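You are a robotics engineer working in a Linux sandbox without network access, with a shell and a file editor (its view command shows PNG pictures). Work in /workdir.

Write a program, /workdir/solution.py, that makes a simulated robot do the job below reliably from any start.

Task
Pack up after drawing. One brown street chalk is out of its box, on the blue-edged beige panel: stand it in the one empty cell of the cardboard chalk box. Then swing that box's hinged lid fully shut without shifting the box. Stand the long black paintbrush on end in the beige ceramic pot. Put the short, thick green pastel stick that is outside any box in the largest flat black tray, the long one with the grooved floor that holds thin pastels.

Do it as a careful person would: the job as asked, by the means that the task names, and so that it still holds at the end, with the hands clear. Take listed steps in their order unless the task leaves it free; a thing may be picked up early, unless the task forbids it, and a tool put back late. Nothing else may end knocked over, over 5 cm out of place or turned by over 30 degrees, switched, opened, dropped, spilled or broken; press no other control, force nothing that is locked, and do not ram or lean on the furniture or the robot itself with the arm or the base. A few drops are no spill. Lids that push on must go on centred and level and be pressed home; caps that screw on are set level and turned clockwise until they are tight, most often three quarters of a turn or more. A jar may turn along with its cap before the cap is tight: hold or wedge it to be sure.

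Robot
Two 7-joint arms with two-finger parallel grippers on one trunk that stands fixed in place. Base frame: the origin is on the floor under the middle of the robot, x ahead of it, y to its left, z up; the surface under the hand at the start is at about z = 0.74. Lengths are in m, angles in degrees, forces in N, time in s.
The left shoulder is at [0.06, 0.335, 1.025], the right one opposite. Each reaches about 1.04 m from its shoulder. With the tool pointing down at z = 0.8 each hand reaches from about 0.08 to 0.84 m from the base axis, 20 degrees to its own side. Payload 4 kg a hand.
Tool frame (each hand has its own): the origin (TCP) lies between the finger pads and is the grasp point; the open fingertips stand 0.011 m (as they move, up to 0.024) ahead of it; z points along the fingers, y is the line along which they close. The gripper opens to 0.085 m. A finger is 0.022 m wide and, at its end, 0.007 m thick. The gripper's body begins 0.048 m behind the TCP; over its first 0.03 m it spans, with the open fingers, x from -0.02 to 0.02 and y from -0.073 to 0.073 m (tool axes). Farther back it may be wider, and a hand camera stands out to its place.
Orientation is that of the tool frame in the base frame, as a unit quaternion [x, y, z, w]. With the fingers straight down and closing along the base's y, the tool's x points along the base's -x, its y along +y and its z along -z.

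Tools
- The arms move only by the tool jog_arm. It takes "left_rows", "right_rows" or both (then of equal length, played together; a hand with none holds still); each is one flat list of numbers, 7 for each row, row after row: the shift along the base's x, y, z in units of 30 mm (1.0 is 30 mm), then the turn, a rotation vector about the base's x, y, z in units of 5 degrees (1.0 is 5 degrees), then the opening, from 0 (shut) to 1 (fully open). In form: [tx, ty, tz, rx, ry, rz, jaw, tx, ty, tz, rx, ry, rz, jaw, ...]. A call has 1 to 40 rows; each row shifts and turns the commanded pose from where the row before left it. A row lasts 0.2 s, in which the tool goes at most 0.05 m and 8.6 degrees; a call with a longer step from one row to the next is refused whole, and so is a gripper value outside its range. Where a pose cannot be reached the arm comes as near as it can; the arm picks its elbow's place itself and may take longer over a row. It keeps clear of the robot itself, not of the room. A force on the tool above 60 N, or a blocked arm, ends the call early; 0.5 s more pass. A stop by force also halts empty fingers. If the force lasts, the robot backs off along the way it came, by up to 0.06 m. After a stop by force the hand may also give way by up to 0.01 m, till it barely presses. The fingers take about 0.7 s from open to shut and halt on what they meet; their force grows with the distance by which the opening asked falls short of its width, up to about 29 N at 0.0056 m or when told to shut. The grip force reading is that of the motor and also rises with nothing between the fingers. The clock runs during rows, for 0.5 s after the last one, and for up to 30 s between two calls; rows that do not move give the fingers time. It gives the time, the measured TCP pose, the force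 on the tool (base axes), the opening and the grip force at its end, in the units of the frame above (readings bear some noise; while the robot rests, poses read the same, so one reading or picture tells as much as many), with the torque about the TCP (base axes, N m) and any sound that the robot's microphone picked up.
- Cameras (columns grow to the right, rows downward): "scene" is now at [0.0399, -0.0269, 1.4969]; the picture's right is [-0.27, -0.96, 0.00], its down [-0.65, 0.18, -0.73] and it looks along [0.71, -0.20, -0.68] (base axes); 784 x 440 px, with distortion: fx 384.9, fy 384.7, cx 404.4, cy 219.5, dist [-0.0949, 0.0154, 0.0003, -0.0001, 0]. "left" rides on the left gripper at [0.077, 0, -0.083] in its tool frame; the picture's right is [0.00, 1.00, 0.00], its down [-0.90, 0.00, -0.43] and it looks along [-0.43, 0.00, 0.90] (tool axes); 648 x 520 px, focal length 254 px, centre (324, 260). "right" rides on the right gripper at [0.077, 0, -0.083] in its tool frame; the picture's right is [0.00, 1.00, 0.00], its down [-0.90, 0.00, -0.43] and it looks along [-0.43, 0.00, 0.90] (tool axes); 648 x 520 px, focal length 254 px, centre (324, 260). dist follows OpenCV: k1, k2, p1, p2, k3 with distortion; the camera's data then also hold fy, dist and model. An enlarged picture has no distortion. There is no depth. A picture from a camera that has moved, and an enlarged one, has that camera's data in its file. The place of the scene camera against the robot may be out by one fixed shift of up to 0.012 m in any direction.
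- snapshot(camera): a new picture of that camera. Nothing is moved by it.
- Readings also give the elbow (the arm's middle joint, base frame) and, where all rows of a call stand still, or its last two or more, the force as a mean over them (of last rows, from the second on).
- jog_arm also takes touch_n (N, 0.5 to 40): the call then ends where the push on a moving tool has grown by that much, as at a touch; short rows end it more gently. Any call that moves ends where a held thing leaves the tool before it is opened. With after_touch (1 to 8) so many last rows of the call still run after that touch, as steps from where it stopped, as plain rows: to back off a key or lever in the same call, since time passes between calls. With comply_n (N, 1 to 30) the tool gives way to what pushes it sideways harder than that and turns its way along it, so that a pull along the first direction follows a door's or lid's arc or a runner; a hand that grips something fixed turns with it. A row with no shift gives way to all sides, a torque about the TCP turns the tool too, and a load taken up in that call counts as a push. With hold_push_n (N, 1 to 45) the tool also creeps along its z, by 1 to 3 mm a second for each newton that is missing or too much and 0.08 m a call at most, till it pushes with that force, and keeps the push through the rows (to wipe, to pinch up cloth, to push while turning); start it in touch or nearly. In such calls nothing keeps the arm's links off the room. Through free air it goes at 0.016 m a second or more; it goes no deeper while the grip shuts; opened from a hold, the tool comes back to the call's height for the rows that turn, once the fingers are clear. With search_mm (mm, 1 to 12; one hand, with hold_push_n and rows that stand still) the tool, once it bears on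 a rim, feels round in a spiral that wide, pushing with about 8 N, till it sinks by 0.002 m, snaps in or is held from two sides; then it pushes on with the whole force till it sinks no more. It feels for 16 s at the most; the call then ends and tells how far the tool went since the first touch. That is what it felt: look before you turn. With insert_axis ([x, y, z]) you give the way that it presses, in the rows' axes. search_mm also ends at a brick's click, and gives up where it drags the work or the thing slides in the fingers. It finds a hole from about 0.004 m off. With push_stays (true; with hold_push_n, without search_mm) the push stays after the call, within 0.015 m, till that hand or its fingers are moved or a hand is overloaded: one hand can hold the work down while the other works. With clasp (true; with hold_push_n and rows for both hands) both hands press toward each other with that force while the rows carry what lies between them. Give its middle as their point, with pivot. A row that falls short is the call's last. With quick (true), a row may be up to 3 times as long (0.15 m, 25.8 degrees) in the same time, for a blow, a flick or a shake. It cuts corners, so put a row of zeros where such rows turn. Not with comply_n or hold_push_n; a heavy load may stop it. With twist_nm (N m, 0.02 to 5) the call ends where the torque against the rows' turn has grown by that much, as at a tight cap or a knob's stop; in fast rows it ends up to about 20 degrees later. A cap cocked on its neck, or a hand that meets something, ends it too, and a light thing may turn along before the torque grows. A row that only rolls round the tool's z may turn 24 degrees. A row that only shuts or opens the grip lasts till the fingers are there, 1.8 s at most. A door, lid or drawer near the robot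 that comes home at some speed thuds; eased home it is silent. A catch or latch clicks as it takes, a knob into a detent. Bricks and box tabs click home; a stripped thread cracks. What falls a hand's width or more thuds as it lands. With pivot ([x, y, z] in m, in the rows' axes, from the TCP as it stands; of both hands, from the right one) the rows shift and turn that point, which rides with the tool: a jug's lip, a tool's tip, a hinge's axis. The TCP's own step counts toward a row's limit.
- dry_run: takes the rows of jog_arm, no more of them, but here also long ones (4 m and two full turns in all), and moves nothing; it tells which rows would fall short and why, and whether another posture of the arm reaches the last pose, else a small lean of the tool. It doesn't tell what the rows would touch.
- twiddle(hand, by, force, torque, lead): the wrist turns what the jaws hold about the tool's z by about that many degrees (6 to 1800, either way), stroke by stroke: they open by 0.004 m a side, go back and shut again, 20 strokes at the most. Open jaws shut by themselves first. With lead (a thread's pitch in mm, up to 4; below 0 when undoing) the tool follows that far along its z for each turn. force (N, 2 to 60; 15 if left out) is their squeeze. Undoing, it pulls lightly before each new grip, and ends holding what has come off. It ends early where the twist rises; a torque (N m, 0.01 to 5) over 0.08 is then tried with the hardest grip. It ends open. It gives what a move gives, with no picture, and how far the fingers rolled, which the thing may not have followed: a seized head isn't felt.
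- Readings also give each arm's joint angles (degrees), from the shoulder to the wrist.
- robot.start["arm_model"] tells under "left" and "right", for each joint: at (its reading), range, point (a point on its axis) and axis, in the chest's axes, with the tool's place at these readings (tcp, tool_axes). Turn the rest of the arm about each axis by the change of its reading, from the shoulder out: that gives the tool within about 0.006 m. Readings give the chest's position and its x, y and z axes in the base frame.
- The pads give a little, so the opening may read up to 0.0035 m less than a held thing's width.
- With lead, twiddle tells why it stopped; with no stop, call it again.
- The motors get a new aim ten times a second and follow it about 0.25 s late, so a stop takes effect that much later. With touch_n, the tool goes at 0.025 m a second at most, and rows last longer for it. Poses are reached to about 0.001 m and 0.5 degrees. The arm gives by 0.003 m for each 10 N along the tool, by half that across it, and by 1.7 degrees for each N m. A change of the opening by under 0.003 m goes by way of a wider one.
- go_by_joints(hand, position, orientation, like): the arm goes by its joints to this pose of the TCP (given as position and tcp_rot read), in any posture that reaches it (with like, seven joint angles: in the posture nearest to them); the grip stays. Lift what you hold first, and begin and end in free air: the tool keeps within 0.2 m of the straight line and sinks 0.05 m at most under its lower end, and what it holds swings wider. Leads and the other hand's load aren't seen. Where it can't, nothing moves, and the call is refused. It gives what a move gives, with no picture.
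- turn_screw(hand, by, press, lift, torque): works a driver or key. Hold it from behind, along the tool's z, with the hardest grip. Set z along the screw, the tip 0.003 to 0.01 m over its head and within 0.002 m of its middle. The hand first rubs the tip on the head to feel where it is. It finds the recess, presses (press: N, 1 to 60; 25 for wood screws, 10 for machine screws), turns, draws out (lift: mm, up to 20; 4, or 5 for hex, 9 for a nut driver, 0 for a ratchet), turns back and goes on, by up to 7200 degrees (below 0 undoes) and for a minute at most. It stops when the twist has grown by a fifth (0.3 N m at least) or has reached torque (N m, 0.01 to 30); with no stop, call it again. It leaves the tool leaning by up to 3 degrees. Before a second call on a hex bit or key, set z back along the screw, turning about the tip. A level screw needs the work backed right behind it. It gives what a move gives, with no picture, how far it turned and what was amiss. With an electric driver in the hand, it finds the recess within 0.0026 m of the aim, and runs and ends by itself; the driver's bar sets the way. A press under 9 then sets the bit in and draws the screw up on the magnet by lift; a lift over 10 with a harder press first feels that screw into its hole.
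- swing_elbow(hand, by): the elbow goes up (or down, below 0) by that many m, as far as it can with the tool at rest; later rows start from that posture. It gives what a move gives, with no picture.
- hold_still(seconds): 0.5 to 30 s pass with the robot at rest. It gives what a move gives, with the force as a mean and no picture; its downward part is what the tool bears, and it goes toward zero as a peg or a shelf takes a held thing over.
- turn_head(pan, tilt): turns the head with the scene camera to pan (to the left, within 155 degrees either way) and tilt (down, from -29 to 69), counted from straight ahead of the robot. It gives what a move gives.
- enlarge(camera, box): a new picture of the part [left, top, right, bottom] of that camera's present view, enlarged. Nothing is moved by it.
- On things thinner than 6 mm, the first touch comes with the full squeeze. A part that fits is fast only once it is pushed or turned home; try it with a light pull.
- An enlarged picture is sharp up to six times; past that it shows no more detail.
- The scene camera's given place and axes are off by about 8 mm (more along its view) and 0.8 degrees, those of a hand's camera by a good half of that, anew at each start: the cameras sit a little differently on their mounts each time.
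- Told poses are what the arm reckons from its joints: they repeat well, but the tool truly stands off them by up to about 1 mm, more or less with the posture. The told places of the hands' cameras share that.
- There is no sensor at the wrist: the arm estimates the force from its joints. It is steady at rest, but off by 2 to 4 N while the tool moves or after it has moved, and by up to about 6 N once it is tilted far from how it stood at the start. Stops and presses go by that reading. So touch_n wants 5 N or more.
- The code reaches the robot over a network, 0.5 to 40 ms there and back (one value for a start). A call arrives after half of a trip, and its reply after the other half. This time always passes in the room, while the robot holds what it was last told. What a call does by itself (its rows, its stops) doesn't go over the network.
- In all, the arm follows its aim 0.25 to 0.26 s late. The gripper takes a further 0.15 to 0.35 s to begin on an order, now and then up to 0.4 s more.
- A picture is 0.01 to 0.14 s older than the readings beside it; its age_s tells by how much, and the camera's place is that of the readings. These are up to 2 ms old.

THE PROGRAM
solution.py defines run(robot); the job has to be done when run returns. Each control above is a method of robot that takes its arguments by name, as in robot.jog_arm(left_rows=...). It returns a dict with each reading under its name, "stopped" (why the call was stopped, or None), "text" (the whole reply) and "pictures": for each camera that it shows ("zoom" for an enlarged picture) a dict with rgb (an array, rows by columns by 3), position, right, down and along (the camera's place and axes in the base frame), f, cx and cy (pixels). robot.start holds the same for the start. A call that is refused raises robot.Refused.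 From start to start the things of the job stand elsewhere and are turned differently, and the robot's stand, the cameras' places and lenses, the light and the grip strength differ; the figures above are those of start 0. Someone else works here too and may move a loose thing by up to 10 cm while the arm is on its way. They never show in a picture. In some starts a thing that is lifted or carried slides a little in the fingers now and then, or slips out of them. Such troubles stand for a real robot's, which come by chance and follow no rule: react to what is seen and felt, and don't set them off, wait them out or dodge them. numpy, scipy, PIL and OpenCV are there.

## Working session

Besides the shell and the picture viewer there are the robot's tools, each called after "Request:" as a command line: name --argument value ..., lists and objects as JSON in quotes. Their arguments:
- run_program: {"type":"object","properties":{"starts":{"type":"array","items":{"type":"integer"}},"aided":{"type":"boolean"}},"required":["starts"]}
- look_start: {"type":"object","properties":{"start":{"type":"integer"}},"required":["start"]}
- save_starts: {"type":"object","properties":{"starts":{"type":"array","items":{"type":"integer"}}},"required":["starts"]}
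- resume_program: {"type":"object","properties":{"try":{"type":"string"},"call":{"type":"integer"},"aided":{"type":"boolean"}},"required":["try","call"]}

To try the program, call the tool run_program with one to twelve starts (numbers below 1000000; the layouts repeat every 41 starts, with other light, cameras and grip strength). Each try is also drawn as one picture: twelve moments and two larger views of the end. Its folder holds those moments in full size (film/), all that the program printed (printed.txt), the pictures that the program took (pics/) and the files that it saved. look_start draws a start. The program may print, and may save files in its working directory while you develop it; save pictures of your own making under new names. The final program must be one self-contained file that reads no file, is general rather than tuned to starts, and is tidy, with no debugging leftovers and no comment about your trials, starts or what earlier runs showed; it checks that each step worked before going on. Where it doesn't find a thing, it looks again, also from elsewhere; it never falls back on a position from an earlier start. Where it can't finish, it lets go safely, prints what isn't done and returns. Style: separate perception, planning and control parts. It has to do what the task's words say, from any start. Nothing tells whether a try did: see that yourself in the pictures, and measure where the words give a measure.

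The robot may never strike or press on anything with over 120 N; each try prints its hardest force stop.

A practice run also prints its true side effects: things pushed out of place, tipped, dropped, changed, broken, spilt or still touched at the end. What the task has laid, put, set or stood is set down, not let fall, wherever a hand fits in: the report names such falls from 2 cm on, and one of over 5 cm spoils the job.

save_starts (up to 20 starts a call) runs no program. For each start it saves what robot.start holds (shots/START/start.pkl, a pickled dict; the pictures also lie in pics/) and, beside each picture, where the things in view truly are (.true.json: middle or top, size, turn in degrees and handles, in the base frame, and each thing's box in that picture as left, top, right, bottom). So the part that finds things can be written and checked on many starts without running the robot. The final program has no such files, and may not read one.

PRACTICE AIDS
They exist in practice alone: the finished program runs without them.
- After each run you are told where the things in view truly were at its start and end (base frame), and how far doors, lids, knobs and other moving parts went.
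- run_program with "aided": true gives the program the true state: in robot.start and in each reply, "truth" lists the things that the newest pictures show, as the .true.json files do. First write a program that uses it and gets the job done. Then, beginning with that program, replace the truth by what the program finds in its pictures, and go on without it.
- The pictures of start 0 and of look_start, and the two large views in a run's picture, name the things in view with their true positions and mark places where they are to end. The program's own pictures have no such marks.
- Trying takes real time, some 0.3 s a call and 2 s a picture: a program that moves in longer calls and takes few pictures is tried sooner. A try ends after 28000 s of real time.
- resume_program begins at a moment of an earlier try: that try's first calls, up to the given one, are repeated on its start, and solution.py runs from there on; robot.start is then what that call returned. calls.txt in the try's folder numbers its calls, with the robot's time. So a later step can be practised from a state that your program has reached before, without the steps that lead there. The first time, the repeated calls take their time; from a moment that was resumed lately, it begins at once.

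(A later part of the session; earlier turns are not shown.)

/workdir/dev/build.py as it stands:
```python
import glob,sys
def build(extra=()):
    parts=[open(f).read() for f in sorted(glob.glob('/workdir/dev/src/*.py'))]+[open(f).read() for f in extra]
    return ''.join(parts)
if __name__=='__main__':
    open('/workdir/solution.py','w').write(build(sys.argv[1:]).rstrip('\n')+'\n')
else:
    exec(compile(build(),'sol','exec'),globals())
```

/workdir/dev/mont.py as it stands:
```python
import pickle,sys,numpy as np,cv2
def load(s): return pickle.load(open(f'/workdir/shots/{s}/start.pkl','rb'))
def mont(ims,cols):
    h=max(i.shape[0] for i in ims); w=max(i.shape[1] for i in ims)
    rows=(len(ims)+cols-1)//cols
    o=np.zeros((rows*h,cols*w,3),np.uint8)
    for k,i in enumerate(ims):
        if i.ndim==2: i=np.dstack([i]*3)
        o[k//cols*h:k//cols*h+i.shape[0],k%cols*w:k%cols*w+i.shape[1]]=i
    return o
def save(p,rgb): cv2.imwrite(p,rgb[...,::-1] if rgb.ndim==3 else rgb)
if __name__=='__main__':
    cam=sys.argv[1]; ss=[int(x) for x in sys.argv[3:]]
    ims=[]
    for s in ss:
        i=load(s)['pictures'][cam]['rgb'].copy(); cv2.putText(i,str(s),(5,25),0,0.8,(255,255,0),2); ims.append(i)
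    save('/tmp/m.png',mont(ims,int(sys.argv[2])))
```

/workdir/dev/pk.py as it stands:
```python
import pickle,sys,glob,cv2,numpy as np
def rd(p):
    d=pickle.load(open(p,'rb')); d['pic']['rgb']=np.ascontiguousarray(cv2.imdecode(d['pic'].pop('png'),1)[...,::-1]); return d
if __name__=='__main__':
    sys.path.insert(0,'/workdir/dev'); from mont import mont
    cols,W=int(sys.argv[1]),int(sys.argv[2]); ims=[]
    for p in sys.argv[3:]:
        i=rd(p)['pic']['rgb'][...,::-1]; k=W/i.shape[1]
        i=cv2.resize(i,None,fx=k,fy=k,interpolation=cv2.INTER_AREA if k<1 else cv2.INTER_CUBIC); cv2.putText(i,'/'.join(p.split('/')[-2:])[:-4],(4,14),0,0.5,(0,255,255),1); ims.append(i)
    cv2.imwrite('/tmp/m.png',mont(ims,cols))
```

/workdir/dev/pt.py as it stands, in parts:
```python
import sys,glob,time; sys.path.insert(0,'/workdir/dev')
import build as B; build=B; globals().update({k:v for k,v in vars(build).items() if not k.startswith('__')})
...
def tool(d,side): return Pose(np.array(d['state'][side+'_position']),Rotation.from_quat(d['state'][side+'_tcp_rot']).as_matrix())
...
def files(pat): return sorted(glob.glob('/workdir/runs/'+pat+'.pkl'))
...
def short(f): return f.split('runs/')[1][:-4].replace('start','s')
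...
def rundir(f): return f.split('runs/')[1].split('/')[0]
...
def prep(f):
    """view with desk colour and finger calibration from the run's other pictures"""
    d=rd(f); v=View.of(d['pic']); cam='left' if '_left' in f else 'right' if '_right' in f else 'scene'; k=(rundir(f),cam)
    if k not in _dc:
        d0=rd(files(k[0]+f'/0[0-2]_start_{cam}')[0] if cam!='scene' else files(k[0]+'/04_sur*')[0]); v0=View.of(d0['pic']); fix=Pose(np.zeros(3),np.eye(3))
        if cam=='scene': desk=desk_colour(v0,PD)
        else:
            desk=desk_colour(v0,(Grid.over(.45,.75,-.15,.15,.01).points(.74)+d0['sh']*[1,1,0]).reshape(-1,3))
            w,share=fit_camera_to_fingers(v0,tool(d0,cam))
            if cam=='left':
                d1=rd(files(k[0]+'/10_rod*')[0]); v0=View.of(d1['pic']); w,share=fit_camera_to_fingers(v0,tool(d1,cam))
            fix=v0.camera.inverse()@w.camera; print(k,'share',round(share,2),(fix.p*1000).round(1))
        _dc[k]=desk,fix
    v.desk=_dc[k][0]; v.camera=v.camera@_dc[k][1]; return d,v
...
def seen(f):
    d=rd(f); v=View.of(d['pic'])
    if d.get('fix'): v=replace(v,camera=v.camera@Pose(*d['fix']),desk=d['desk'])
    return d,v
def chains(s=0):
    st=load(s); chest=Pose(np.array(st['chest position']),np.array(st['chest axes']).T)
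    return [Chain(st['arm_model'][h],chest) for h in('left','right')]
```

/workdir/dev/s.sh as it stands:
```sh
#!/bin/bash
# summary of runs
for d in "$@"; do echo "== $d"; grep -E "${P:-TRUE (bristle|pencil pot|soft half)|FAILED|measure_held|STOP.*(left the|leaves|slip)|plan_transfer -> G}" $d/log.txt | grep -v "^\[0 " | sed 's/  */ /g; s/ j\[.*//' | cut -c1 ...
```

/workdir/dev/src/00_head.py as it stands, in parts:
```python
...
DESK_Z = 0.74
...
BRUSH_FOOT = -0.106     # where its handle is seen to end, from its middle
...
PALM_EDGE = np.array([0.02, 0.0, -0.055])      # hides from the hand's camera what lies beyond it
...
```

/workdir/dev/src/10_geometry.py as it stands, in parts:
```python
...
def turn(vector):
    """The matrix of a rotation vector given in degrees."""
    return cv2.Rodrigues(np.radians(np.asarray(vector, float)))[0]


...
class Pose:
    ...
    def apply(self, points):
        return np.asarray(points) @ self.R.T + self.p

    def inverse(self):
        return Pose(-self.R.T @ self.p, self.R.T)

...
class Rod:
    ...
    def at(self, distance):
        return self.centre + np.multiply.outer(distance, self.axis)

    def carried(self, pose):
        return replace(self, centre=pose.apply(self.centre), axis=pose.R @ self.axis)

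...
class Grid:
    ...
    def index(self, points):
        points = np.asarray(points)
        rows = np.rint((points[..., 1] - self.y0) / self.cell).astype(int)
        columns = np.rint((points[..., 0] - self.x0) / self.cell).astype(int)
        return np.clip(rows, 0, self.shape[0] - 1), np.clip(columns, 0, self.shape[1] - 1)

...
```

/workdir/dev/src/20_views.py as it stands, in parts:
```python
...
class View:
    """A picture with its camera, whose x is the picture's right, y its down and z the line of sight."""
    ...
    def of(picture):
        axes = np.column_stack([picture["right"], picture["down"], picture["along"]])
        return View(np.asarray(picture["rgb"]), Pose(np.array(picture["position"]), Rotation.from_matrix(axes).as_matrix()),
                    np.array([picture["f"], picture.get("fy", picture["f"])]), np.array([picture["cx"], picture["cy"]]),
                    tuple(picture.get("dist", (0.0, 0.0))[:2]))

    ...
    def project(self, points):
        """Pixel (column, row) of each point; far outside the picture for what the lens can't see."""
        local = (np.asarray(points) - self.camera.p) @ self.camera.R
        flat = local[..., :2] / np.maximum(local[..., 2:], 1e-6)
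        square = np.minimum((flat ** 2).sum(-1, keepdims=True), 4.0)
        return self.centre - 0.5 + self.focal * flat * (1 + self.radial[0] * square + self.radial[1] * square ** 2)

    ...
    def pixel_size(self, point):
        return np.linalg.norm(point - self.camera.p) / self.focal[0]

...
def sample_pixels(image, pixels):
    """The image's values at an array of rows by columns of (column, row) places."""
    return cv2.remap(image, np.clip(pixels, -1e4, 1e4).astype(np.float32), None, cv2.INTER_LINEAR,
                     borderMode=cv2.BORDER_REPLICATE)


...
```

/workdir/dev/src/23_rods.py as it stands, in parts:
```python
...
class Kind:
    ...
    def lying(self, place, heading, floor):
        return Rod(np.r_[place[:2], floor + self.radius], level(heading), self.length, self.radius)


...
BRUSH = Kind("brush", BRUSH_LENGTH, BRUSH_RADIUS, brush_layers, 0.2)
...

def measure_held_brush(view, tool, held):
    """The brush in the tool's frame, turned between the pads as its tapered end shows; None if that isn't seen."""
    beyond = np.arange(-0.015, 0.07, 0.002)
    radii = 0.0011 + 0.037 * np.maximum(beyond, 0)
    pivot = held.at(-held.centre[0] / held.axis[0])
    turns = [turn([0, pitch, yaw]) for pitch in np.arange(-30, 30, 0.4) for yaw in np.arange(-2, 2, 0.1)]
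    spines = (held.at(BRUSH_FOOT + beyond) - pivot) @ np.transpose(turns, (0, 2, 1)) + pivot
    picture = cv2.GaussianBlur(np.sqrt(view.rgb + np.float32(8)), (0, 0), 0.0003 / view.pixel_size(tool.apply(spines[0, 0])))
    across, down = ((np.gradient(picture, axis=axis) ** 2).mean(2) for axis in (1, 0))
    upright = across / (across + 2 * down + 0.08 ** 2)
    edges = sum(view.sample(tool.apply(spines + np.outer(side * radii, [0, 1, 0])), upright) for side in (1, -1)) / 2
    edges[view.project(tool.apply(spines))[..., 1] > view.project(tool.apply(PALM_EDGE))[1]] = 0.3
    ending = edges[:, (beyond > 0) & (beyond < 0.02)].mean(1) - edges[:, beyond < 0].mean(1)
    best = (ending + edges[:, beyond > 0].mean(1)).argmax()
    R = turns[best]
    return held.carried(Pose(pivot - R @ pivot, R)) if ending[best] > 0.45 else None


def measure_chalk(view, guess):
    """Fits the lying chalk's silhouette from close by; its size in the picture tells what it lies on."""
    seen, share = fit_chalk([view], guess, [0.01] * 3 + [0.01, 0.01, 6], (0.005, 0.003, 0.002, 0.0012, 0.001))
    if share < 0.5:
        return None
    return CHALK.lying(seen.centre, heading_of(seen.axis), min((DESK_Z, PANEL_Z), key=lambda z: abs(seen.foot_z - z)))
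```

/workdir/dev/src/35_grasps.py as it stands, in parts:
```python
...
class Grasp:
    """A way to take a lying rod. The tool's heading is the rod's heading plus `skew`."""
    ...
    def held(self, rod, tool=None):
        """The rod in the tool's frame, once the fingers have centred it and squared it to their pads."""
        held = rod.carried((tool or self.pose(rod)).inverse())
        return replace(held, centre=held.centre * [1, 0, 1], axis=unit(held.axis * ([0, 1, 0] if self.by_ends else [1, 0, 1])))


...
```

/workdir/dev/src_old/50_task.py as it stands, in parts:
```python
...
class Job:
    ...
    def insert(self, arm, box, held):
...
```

```bash
cd /workdir/runs; ../dev/s.sh 021_start{7,9,11,13,14} | grep -v "28,True\|35.0,True"; awk '/measure_pot/{f=1} f' 021_start10/log.txt | grep -v "TRUE \(street\|hard\|square\)" | head -60 | cut -c1-200
```

```text
== 021_start7
[42 c19 p12] plan_transfer -> Grasp(270,40,True,0.000)
[227 c104 p36] plan_transfer -> Grasp(180,76,False,0.017)
[270 c122 p39] TRUE bristle brush [1.0, -0.245, 0.963] 4.0 82 tool[-15.2 1.1 25.6] dip22.0 w0.0125
[270 c122 p40] measure_held_brush -> Held([-0.0141 -0. 0.0262] pitch15.2 yaw0.1) 
[290 c131 p41] TRUE bristle brush [1.012, -0.239, 0.839] 13.0 57 
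[290 c140 p51] plan_transfer -> Grasp(180,70,False,0.000)
[338 c161 p54] TRUE soft half stick [0.826, -0.429, 0.759] -15.0 0 
== 021_start9
[228 c103 p36] plan_transfer -> Grasp(180,76,False,0.017)
[268 c121 p39] TRUE bristle brush [0.971, -0.286, 0.963] 4.0 82 tool[-15.1 -0.4 25.2] dip22.2 w0.0125
[268 c121 p40] measure_held_brush -> Held([-0.0144 0.0001 0.026 ] pitch15.3 yaw-0.2) 
[288 c130 p41] TRUE bristle brush [0.984, -0.287, 0.853] 3.0 81 
[288 c139 p51] plan_transfer -> Grasp(270,70,True,0.000)
[331 c160 p54] TRUE soft half stick [0.822, -0.427, 0.759] 105.0 0 
== 021_start11
[42 c19 p12] plan_transfer -> Grasp(270,50,True,0.000)
[227 c110 p37] plan_transfer -> Grasp(180,70,False,0.025)
[270 c128 p40] TRUE bristle brush [0.976, -0.288, 0.964] 5.0 82 tool[-18.8 0.2 29.9] dip28.0 w0.0124
[270 c128 p41] measure_held_brush -> Held([-0.0183 0.0001 0.0304] pitch21.3 yaw-0.3) 
[288 c137 p42] TRUE bristle brush [0.988, -0.286, 0.853] 3.0 80 
[288 c147 p53] plan_transfer -> Grasp(270,70,True,0.000)
[330 c168 p56] TRUE soft half stick [0.822, -0.428, 0.759] 106.0 0 
== 021_start13
[41 c19 p12] plan_transfer -> Grasp(270,40,True,0.000)
[220 c106 p36] plan_transfer -> Grasp(180,76,False,0.017)
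[260 c124 p39] TRUE bristle brush [0.948, -0.305, 0.964] 0.0 82 tool[-15.2 -0.4 25.7] dip22.0 w0.0124
[260 c124 p40] measure_held_brush -> Held([-0.0139 -0.0001 0.026 ] pitch15.0 yaw0.3) 
[280 c133 p41] TRUE bristle brush [0.963, -0.304, 0.853] 4.0 80 
[280 c142 p51] plan_transfer -> Grasp(180,70,True,0.000)
[349 c163 p54] TRUE soft half stick [0.821, -0.498, 0.759] -15.0 0 
== 021_start14
[218 c109 p37] plan_transfer -> Grasp(180,76,False,0.017)
[258 c127 p40] TRUE bristle brush [1.012, -0.297, 0.963] -2.0 82 tool[-15.1 -1.4 26.3] dip21.9 w0.0125
[258 c127 p41] measure_held_brush -> Held([-0.0142 -0.0001 0.0261] pitch15.0 yaw0.5) 
[277 c136 p42] TRUE bristle brush [1.027, -0.297, 0.853] 6.0 78 
[277 c145 p52] plan_transfer -> Grasp(0,70,True,0.000)
[322 c166 p55] TRUE soft half stick [0.82, -0.496, 0.759] -165.0 0 
[214 c99 p35]   measure_pot -> None 
[214 c99 p35]   plan_transfer -> Grasp(180,76,False,0.025) j[ 33.  41.  42.  54. 143. -84.  50.] goal[ 0.9788 -0.1375  0.9947] 
[228 c105 p36]    measure_lying -> Rod([ 0.6773 -0.1006  0.746 ] h-131.9 t0.0) 
[228 c105 p36]   look_at_rod -> Rod([ 0.6773 -0.1006  0.746 ] h-131.9 t0.0) 
[232 c108 p37]    measure_lying -> Rod([ 0.6785 -0.0994  0.746 ] h-131.9 t0.0) 
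[232 c108 p37]   look_at_rod -> Rod([ 0.6785 -0.0994  0.746 ] h-131.9 t0.0) 
[235 c109 p37]    guarded False miss [ 0.5  0.6 -0.8] at [ 0.6603 -0.1197  0.7669] w 0.0376
[236 c111 p38]    measure_lying -> Rod([ 0.6786 -0.0982  0.746 ] h-131.9 t0.0) 
[236 c111 p38]   straddle -> True 
[240 c113 p38]   pick_up -> None 
[252 c117 p38]    TRUE bristle brush [0.995, -0.135, 0.969] 10.0 82 tool[-17.8   0.5  25.2] dip22.1 w0.0124
[252 c117 p38]    TRUE blunt pastel pencil [1.07, 0.012, 0.749] -135.0 0 
[252 c117 p39]    measure_held_brush -> Held([-0.0211  0.0001  0.0281] pitch16.5 yaw-0.2) 
[252 c118 p40]    pot_near -> [ 0.98  -0.137  0.835] 
[252 c118 p40]   brush_at_pot -> True 
[256 c121 p40]    TRUE bristle brush [0.994, -0.135, 0.968] 10.0 80 tool[-17.2   0.7  24.9] dip24.4 w0.0124
[256 c121 p41]    measure_held_brush -> None 
[256 c122 p42]    pot_near -> [ 0.98  -0.137  0.835] 
[256 c122 p42]   brush_at_pot -> False 
[262 c125 p42]    TRUE bristle brush [0.887, -0.157, 0.968] 10.0 80 tool[-17.6   0.4  25.8] dip24.4 w0.0124
[262 c125 p43]    measure_held_brush -> Held([-0.0211  0.0001  0.0281] pitch16.5 yaw-0.4) 
[262 c126 p43]     TRUE bristle brush [0.887, -0.157, 0.969] 10.0 80 tool[-16.7   0.4  25.4] dip24.4 w0.0124
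[262 c126 p44]    pot_near -> [ 0.98  -0.137  0.835] 
[262 c126 p44]   brush_at_pot -> True 
[262 c126 p44]   stand_brush FAILED there is no clear way for the right hand
[276 c130 p44]    guarded False miss [-0.7  0.  -0.7] at [ 0.6596 -0.1196  0.7745] w 0.0124
[278 c131 p44]    STOP stopped in row 9 (right hand): the force on the tool changed by as much as was asked; the commanded pose now l
[278 c131 p44]    guarded True miss [0.3 0.3 7.6] at [ 0.6606 -0.1193  0.7668] w 0.0124
[278 c131 p44]   lower -> None 
[281 c133 p44]  set_down -> Rod([ 0.6784 -0.0993  0.7449] h-131.6 t2.8) 
[293 c136 p44]   TRUE bristle brush [0.675, -0.104, 0.746] -132.0 0 
[293 c136 p45]  survey -> None 
[293 c137 p46]   black_in_pot -> 0.000 
[293 c137 p46]  brush_is_in_pot -> False 
[293 c139 p48]    pot_near -> [ 0.981 -0.137  0.835] 
[293 c139 p48]   seek_pot -> [ 0.981 -0.137  0.835] 
[293 c141 p50]    measure_lying -> None 
[293 c142 p51]    measure_lying -> Rod([ 0.6758 -0.1027  0.746 ] h-130.0 t0.0) 
[293 c142 p51]   seek_rod -> Rod([ 0.6758 -0.1027  0.746 ] h-130.0 t0.0) cpu6
[310 c147 p52]    pot_near -> [ 0.981 -0.137  0.835] 
[310 c148 p53]    pot_near -> [ 0.98  -0.137  0.835] 
[310 c148 p53]   measure_pot -> None 
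[310 c148 p53]   plan_transfer -> Grasp(180,76,False,0.017) j[ 33.  41.  42.  53. 143. -84.  50.] goal[ 0.9777 -0.1377  0.9868] 
[326 c154 p54]    measure_lying -> Rod([ 0.6725 -0.1049  0.746 ] h-131.9 t0.0) 
[326 c154 p54]   look_at_rod -> Rod([ 0.6725 -0.1049  0.746 ] h-131.9 t0.0) 
[330 c157 p54]    TRUE bristle brush [0.755, -0.092, 0.746] -125.0 18 
[330 c157 p55]    measure_lying -> None 
[330 c157 p55]    look_at_rod FAILED the brush is no longer where it was seen
[330 c157 p55]   stand_brush FAILED the brush is no longer where it was seen
[345 c160 p56]  survey -> None 
[345 c161 p57]   black_in_pot -> 0.000 
[345 c161 p57]  brush_is_in_pot -> False 
[345 c163 p59]    pot_near -> [ 0.981 -0.137  0.835] 
[345 c163 p59]   seek_pot -> [ 0.981 -0.137  0.835] 
[345 c165 p61]    measure_lying -> None 
[345 c166 p62]    measure_lying -> Rod([ 0.7552 -0.0918  0.746 ] h-121.9 t0.0) 
[345 c166 p62]   seek_rod -> Rod([ 0.7552 -0.0918  0.746 ] h-121.9 t0.0) cpu6
[362 c171 p63]    pot_near -> [ 0.981 -0.137  0.835] 
[362 c172 p64]    pot_near -> [ 0.981 -0.137  0.835] 
[362 c172 p64]   measure_pot -> None 
```

```bash
cd /workdir/runs/021_start10; python3 ../../dev/pk.py 3 520 38_* 40_* 42_* 53_* 54_* 61_*; ls 3[89]* 4[0-2]* 5[34]* 61*
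```

```text
38_brush_at_pot_rightZ.pkl
39_pot_near_sceneZ.pkl
40_brush_at_pot_rightZ.pkl
41_pot_near_sceneZ.pkl
42_brush_at_pot_rightZ.pkl
53_look_at_rod_right.pkl
54_look_at_rod_right.pkl
61_seek_rod_sceneZ.pkl
```

View /tmp/m.png

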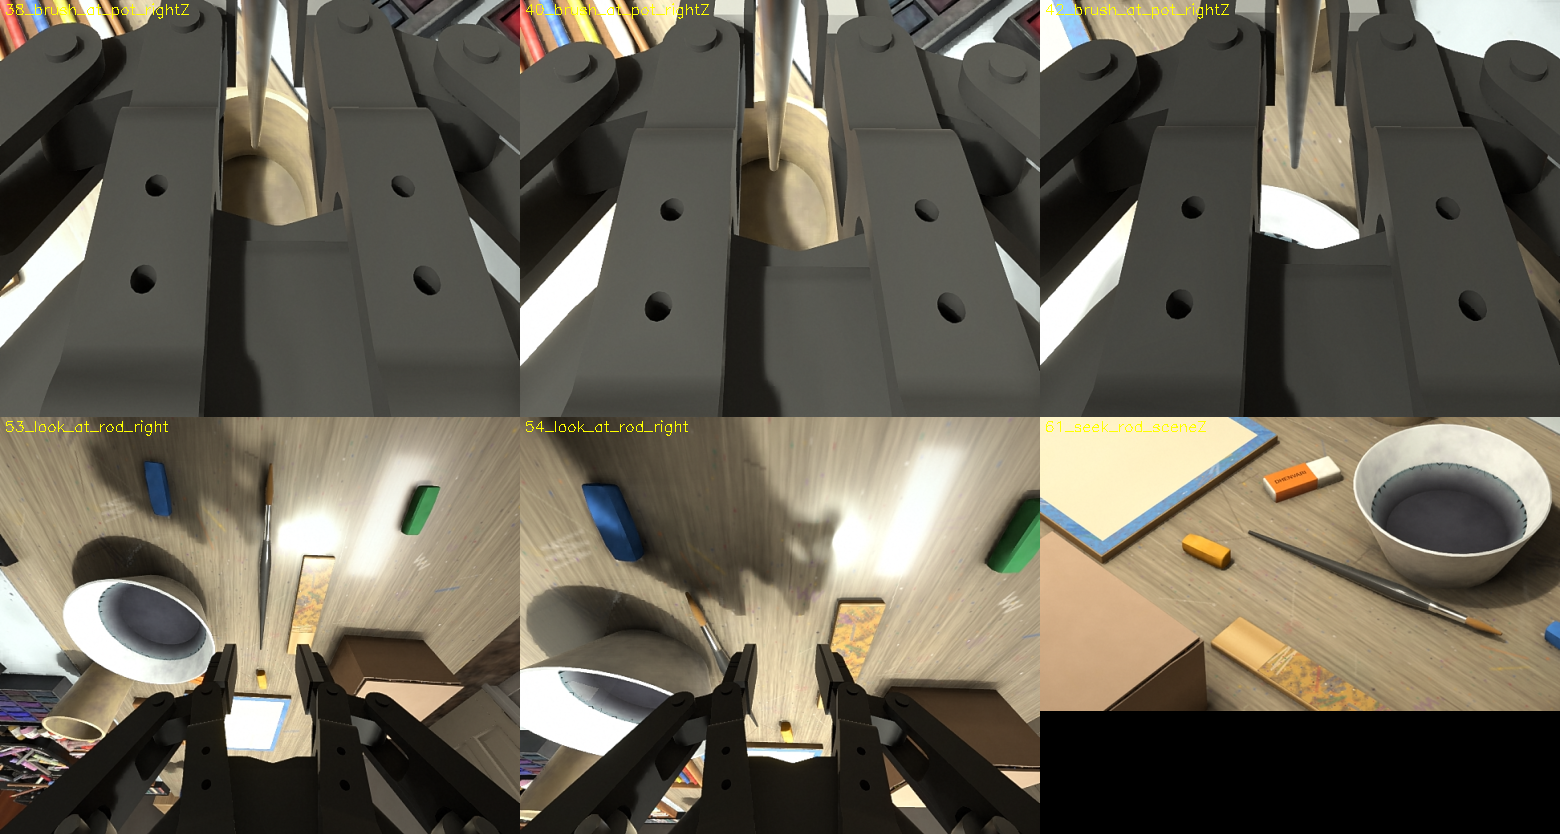

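```bash
cd /workdir/dev; cat > /tmp/t1.py <<'E'
import sys; sys.path.insert(0,'/workdir/dev')
from pt import *
src_=open('/workdir/dev/src/23_rods.py').read()
i=src_.index('def measure_held_brush'); j=src_.index('def measure_chalk')
exec(src_[i:j].replace("    R = turns[","    tot=ending + edges[:, beyond > 0].mean(1);print('  end %.2f tot %.2f second %.2f'%(ending[best],tot.max(),np.sort(tot.reshape(-1,40).max(1)[abs(np.arange(150)-best//40)>8])[-1]),best//40*.4-30,best%40*.1-2,edges[best,:20].round(1),end=' ');R = turns["))
for f in files('021*/*brush_at_pot_right*'):
    d,v=seen(f); T=tool(d,'right'); held=Grasp(180,76,False,0.025 if '10' in rundir(f) else .017).held(BRUSH.lying(np.array([.5,0,0]),0,DESK_Z))
    print(short(f)[:12],end=''); h=measure_held_brush(v,T,held); print()
d,v=seen(files('021_start10/42*')[0]); T=tool(d,'right'); J=np.array(d['state']['right_joint angles']); print(J)
for k in(38,40): print(rd(files(f'021_start10/{k}*')[0])['state']['right_joint angles'])
L,R=chains(10); print(R.limits.T)
E
python3 /tmp/t1.py
```

```text
021_s10/38_b  end 0.71 tot 1.47 second 1.34 2.3999999999999986 1.3000000000000003 [0.1 0.1 0.2 0.1 0.  0.  0.  0.3 0.8 0.9 0.9 0.7 0.9 0.9 0.8 0.7 0.8 0.9 0.9 0.9] 
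021_s10/40_b  end 0.44 tot 1.28 second 1.21 3.200000000000003 1.5 [0.4 0.5 0.4 0.4 0.  0.2 0.7 0.8 0.8 0.9 0.9 0.7 0.9 0.9 0.9 0.9 0.9 0.9 0.7 0.7] 
021_s10/42_b  end 0.64 tot 1.49 second 1.11 2.8000000000000043 1.2000000000000002 [0.4 0.4 0.2 0.1 0.2 0.3 0.2 0.6 0.9 0.9 0.9 0.8 0.9 0.9 0.9 0.9 1.  1.  1.  0.9] 
021_s11/40_b  end 0.62 tot 1.40 second 1.23 8.0 -1.4 [0.1 0.2 0.1 0.1 0.1 0.2 0.1 0.2 0.7 0.9 1.  1.  0.7 0.5 0.7 0.7 0.7 0.6 0.5 0.5] 
021_s13/39_b  end 0.63 tot 1.41 second 1.20 0.40000000000000213 1.6 [0.1 0.1 0.2 0.1 0.1 0.2 0.1 0.1 0.7 0.8 0.6 0.8 0.7 0.8 0.8 0.6 0.9 0.9 0.9 0.9] 
021_s14/40_b  end 0.70 tot 1.55 second 1.25 1.6000000000000014 1.4000000000000004 [0.  0.1 0.1 0.1 0.1 0.1 0.1 0.5 0.6 0.8 0.9 0.9 0.9 0.8 0.9 0.8 0.8 0.9 0.7 0.9] 
021_s7/39_br  end 0.71 tot 1.58 second 1.25 2.3999999999999986 0.9000000000000004 [0.1 0.2 0.1 0.1 0.2 0.  0.1 0.6 0.8 0.9 0.9 0.9 1.  0.9 0.9 0.9 0.8 0.6 0.8 0.7] 
021_s9/39_br  end 0.55 tot 1.36 second 1.34 0.0 1.0 [0.3 0.2 0.3 0.2 0.1 0.2 0.3 0.3 0.8 0.6 0.8 0.8 0.8 0.9 0.9 0.7 0.8 0.6 0.7 0.7] 
[ 33.3  50.4  39.8  83.8  45.5 -24.8 -68.1]
[24.3, 62.1, 33.5, 54.5, 72.8, -15.4, -98.3]
[23.6, 62.0, 32.8, 52.2, 88.9, -15.9, -113.8]
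[[-175. -126. -175.    2. -175. -117. -175.]
 [ 175.  126.  175.  145.  175.  117.  175.]]
```

```bash
cd /workdir/dev; python3 - <<'E'
s=open('pt.py').read()
s=s.replace("""    d=rd(f); v=View.of(d['pic'])
    if d.get('fix')""","""    d=rd(f); v=View.of(d['pic']); side='left' if '_left' in f else 'right' if '_right' in f else None
    if side and int(rundir(f)[:3])>=21:
        d0=rd(files(rundir(f)+'/0[0-2]_start_'+side)[0]); v.camera=tool(d,side)@tool(d0,side).inverse()@View.of(d0['pic']).camera
    if d.get('fix')""")
open('pt.py','w').write(s)
E
cat > /tmp/t1.py <<'E'
import sys; sys.path.insert(0,'/workdir/dev')
from pt import *
src_=open('/workdir/dev/src/23_rods.py').read()
i=src_.index('def measure_held_brush'); j=src_.index('def measure_chalk')
exec(src_[i:j].replace("    R = turns[","    tot=ending + edges[:, beyond > 0].mean(1);P=tot.reshape(-1,40).max(1);far=np.where(abs(np.arange(150)-best//40)>8,P,0);print('  end %.2f tot %.2f second %.2f at %.1f | %.1f %.1f'%(ending[best],tot.max(),far.max(),far.argmax()*.4-30,best//40*.4-30,best%40*.1-2),edges[best,:20].round(1),end=' ');global UPR;UPR=upright;R = turns["))
ims=[]
for f in files('021*/*brush_at_pot_right*'):
    d,v=seen(f); T=tool(d,'right'); held=Grasp(180,76,False,0.025 if '10' in rundir(f) else .017).held(BRUSH.lying(np.array([.5,0,0]),0,DESK_Z))
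    print(short(f)[:12],end=''); h=measure_held_brush(v,T,held); print()
    u,w=v.project(T.apply(h.at(BRUSH_FOOT))).astype(int); sl=np.s_[w-120:w+70,u-50:u+50]
    ims.append(cv2.resize(np.vstack([v.rgb[sl][...,::-1],np.dstack([UPR[sl]*255]*3).astype(np.uint8)]),None,fx=1.8,fy=1.8))
cv2.imwrite('/tmp/m.png',mont(ims,8))
E
python3 /tmp/t1.py
```

```text
021_s10/38_b  end 0.72 tot 1.60 second 1.30 at 22.0 | 2.4 -0.2 [0.1 0.1 0.4 0.2 0.  0.  0.  0.3 0.4 1.  1.  1.  1.  0.9 0.9 0.8 0.9 0.8 0.9 0.9] 
021_s10/40_b  end 0.41 tot 1.29 second 1.18 at 19.2 | 2.8 -0.2 [0.5 0.6 0.5 0.6 0.6 0.5 0.3 0.6 0.9 1.  0.9 0.9 0.9 0.9 0.9 0.9 0.9 1.  0.9 1. ] Traceback (most recent call last):
  File "/tmp/t1.py", line 10, in <module>
    u,w=v.project(T.apply(h.at(BRUSH_FOOT))).astype(int); sl=np.s_[w-120:w+70,u-50:u+50]
                          ^^^^
AttributeError: 'NoneType' object has no attribute 'at'
```

View /tmp/m.png

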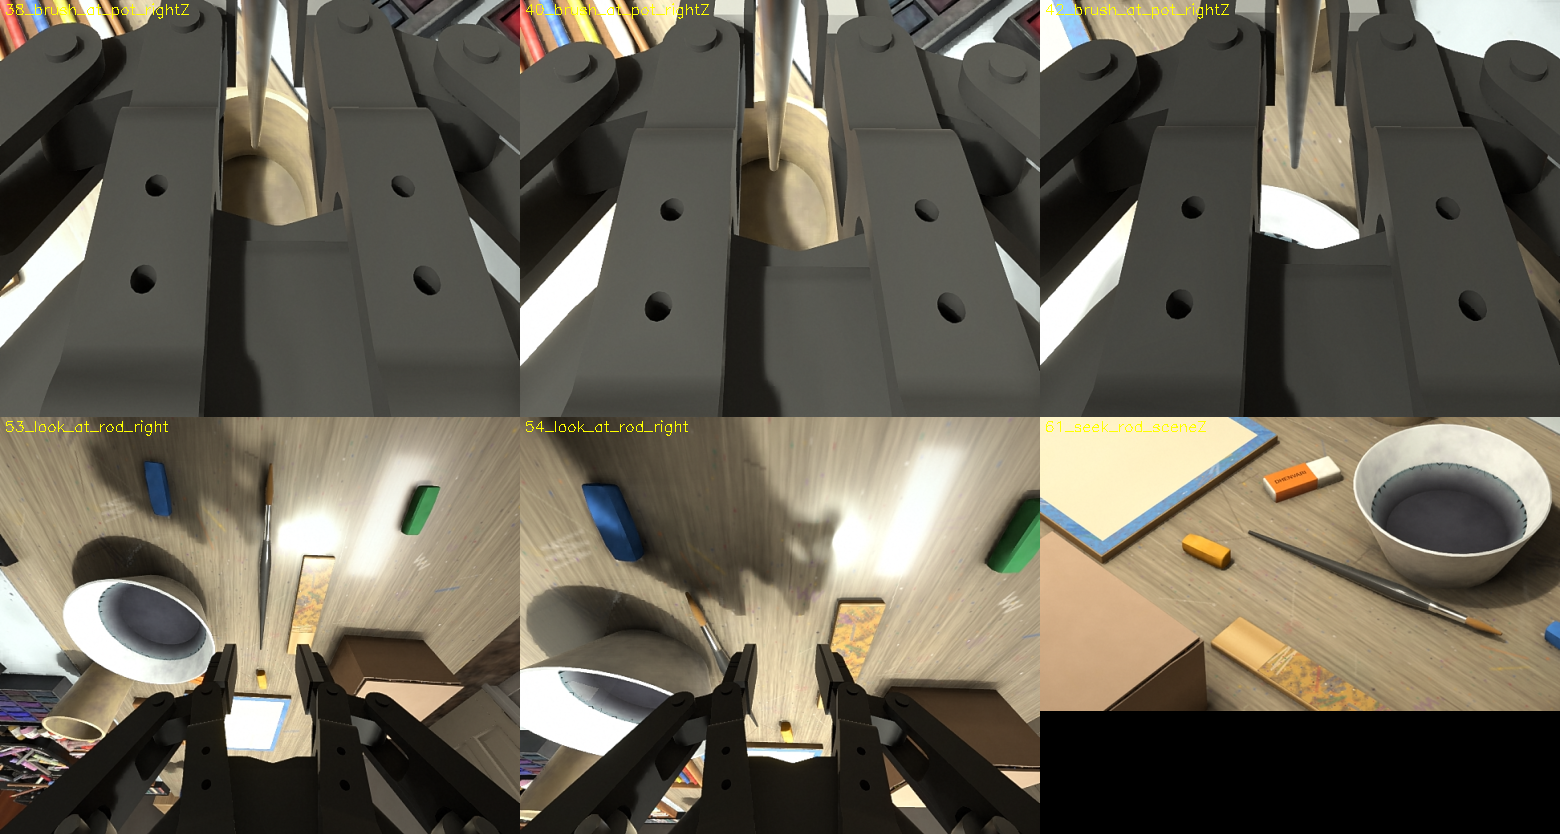

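```bash
cd /workdir/dev; python3 - <<'E'
s=open('src/23_rods.py').read(); i=s.index('def measure_held_brush'); j=s.index('def measure_chalk')
new='''def measure_held_brush(view, tool, held):
    """The brush in the tool's frame, turned between the pads as its tapered end shows; None if that isn't seen.

    The right turn has upright edges along both sides of the handle, and none near its line past the end.
    """
    millimetre = 0.001 / view.pixel_size(tool.apply(held.at(BRUSH_FOOT)))
    sharp, soft = (cv2.GaussianBlur(np.sqrt(view.rgb + np.float32(8)), (0, 0), blur * millimetre) for blur in (0.3, SOFT))
    across, down = ((np.gradient(sharp - soft, axis=axis) ** 2).mean(2) * millimetre ** 2 for axis in (1, 0))
    upright = across / (across + 2 * down + EPS ** 2)
    nearby = cv2.blur(upright, (round(BAND * millimetre), 1))
    pivot = held.at(-held.centre[0] / held.axis[0])
    turns = [turn([0, pitch, yaw]) for pitch in np.arange(-30, 30, 0.4) for yaw in np.arange(-2, 2, 0.1)]
    palm_row = view.project(tool.apply(PALM_EDGE))[1]

    def mean_along(image, start, end, side):
        stations = np.arange(start, end, 0.002)
        line = held.at(BRUSH_FOOT + stations) + np.outer(side * (0.0011 + 0.037 * stations), [0, 1, 0])
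        pixels = view.project(tool.apply((line - pivot) @ np.transpose(turns, (0, 2, 1)) + pivot))
        return np.where(pixels[..., 1] < palm_row, sample_pixels(image, pixels), 0.25).mean(1)

    ending = mean_along(nearby, 0, 0.016, 0) - mean_along(nearby, -0.016, -0.001, 0)
    sides = (mean_along(upright, 0, 0.06, 1) + mean_along(upright, 0, 0.06, -1)) / 2
    best = (ending + sides).argmax()
    R = turns[best]
    return held.carried(Pose(pivot - R @ pivot, R)) if ending[best] > 0.0 else None


'''
open('src/23_rods.py','w').write(s[:i]+new+s[j:])
E
cat > /tmp/t1.py <<'E'
import sys; sys.path.insert(0,'/workdir/dev')
from pt import *
src_=open('/workdir/dev/src/23_rods.py').read()
i=src_.index('def measure_held_brush'); j=src_.index('def measure_chalk')
exec(src_[i:j].replace("    R = turns[","    tot=ending + sides;P=tot.reshape(-1,40).max(1);far=np.where(abs(np.arange(150)-best//40)>8,P,0);print(' e%.2f s%.2f m%.2f %4.1f|'%(ending[best],sides[best],tot.max()-far.max(),best//40*.4-30),end='');R = turns["))
def cases():
  for f in files('02[1-9]*/*brush_at_pot_right*'):
    d,v=seen(f); yield f,v,tool(d,'right'),Grasp(180,70 if '11' in rundir(f) else 76,False,0.025 if '10' in rundir(f) or '11' in rundir(f) else .017).held(BRUSH.lying(np.array([.5,0,0]),0,DESK_Z))
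  for run,src,dip in(('019_start7','018_start7',90),('020_start8','018_start8',80)):
    d0=rd(files(src+'/*straddle_right')[0])
    for f in files(run+'/0[135]_z*'):
        d=rd(f); v=View.of(d['pic']); yield f,replace(v,camera=v.camera@Pose(*d0['fix'])),v.camera@(tool(d0,'right').inverse()@View.of(d0['pic']).camera).inverse(),Grasp(180,dip,False,0.025).held(BRUSH.lying(np.array([.5,0,0]),0,DESK_Z))
for f,v,T,held in cases():
    print(short(f)[:10],end='')
    for SOFT,EPS,BAND,pz in((1.2,.2,4,-.055),(1.2,.2,7,-.055),(0.8,.15,5,-.055),(1.2,.12,5,-.055),(1.2,.2,5,-.038)): PALM_EDGE=np.array([.02,0,pz]); h=measure_held_brush(v,T,held)
    print()
E
python3 /tmp/t1.py
```

```text
021_s10/38 e0.70 s0.84 m0.48  2.4| e0.63 s0.84 m0.47  2.4| e0.62 s0.83 m0.49  2.4| e0.69 s0.87 m0.39  2.4| e0.32 s0.60 m0.07 14.0|
021_s10/40 e0.70 s0.86 m0.69  2.8| e0.64 s0.86 m0.71  2.8| e0.66 s0.84 m0.75  2.8| e0.64 s0.88 m0.57  2.8| e0.30 s0.56 m0.13 14.4|
021_s10/42 e0.37 s0.92 m0.40  2.4| e0.42 s0.92 m0.52  2.4| e0.35 s0.90 m0.48  2.4| e0.37 s0.94 m0.36  2.8| e0.37 s0.62 m0.31 14.4|
021_s11/40 e0.57 s0.83 m0.46  1.6| e0.54 s0.83 m0.50  1.6| e0.54 s0.82 m0.49  1.6| e0.55 s0.85 m0.38  1.6| e0.48 s0.83 m0.37  1.6|
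021_s13/39 e0.66 s0.87 m0.75  1.2| e0.62 s0.87 m0.74  1.2| e0.61 s0.87 m0.80  0.8| e0.63 s0.89 m0.62  1.2| e0.54 s0.83 m0.59  2.0|
021_s14/40 e0.58 s0.86 m0.75  0.8| e0.57 s0.86 m0.69  0.8| e0.50 s0.86 m0.70  0.8| e0.59 s0.85 m0.66  1.2| e0.40 s0.70 m0.41  5.2|
021_s7/39_ e0.57 s0.81 m0.54  1.2| e0.54 s0.81 m0.61  1.2| e0.49 s0.80 m0.52  1.2| e0.54 s0.84 m0.44  1.2| e0.50 s0.63 m0.37  5.6|
021_s9/39_ e0.45 s0.82 m0.46  1.2| e0.46 s0.80 m0.46  1.6| e0.42 s0.79 m0.48  1.2| e0.46 s0.84 m0.40  1.2| e0.42 s0.78 m0.41  2.4|
019_s7/01_ e0.70 s0.80 m0.49 14.8| e0.67 s0.80 m0.65 14.8| e0.62 s0.77 m0.52 14.8| e0.67 s0.83 m0.50 14.8| e0.61 s0.62 m0.56 23.6|
019_s7/03_ e0.61 s0.77 m0.45 15.2| e0.51 s0.77 m0.33 15.2| e0.56 s0.74 m0.51 15.2| e0.57 s0.81 m0.26 15.2| e0.30 s0.66 m0.28 27.2|
019_s7/05_ e0.71 s0.86 m0.28 14.8| e0.58 s0.86 m0.35 14.8| e0.63 s0.85 m0.38 14.8| e0.67 s0.88 m0.26 14.8| e0.61 s0.76 m0.51 23.6|
020_s8/01_ e0.68 s0.78 m0.63  0.8| e0.67 s0.76 m0.62  0.8| e0.61 s0.81 m0.65  0.8| e0.70 s0.81 m0.49  0.8| e0.24 s0.64 m0.15 15.6|
020_s8/03_ e0.64 s0.90 m0.62  0.8| e0.58 s0.90 m0.49  0.8| e0.63 s0.91 m0.79  0.8| e0.62 s0.91 m0.51  0.8| e0.59 s0.69 m0.56 15.6|
020_s8/05_ e0.50 s0.87 m0.46  0.8| e0.49 s0.87 m0.42  0.8| e0.48 s0.82 m0.53  0.8| e0.49 s0.90 m0.40  0.8| e0.30 s0.62 m0.02 15.6|
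```

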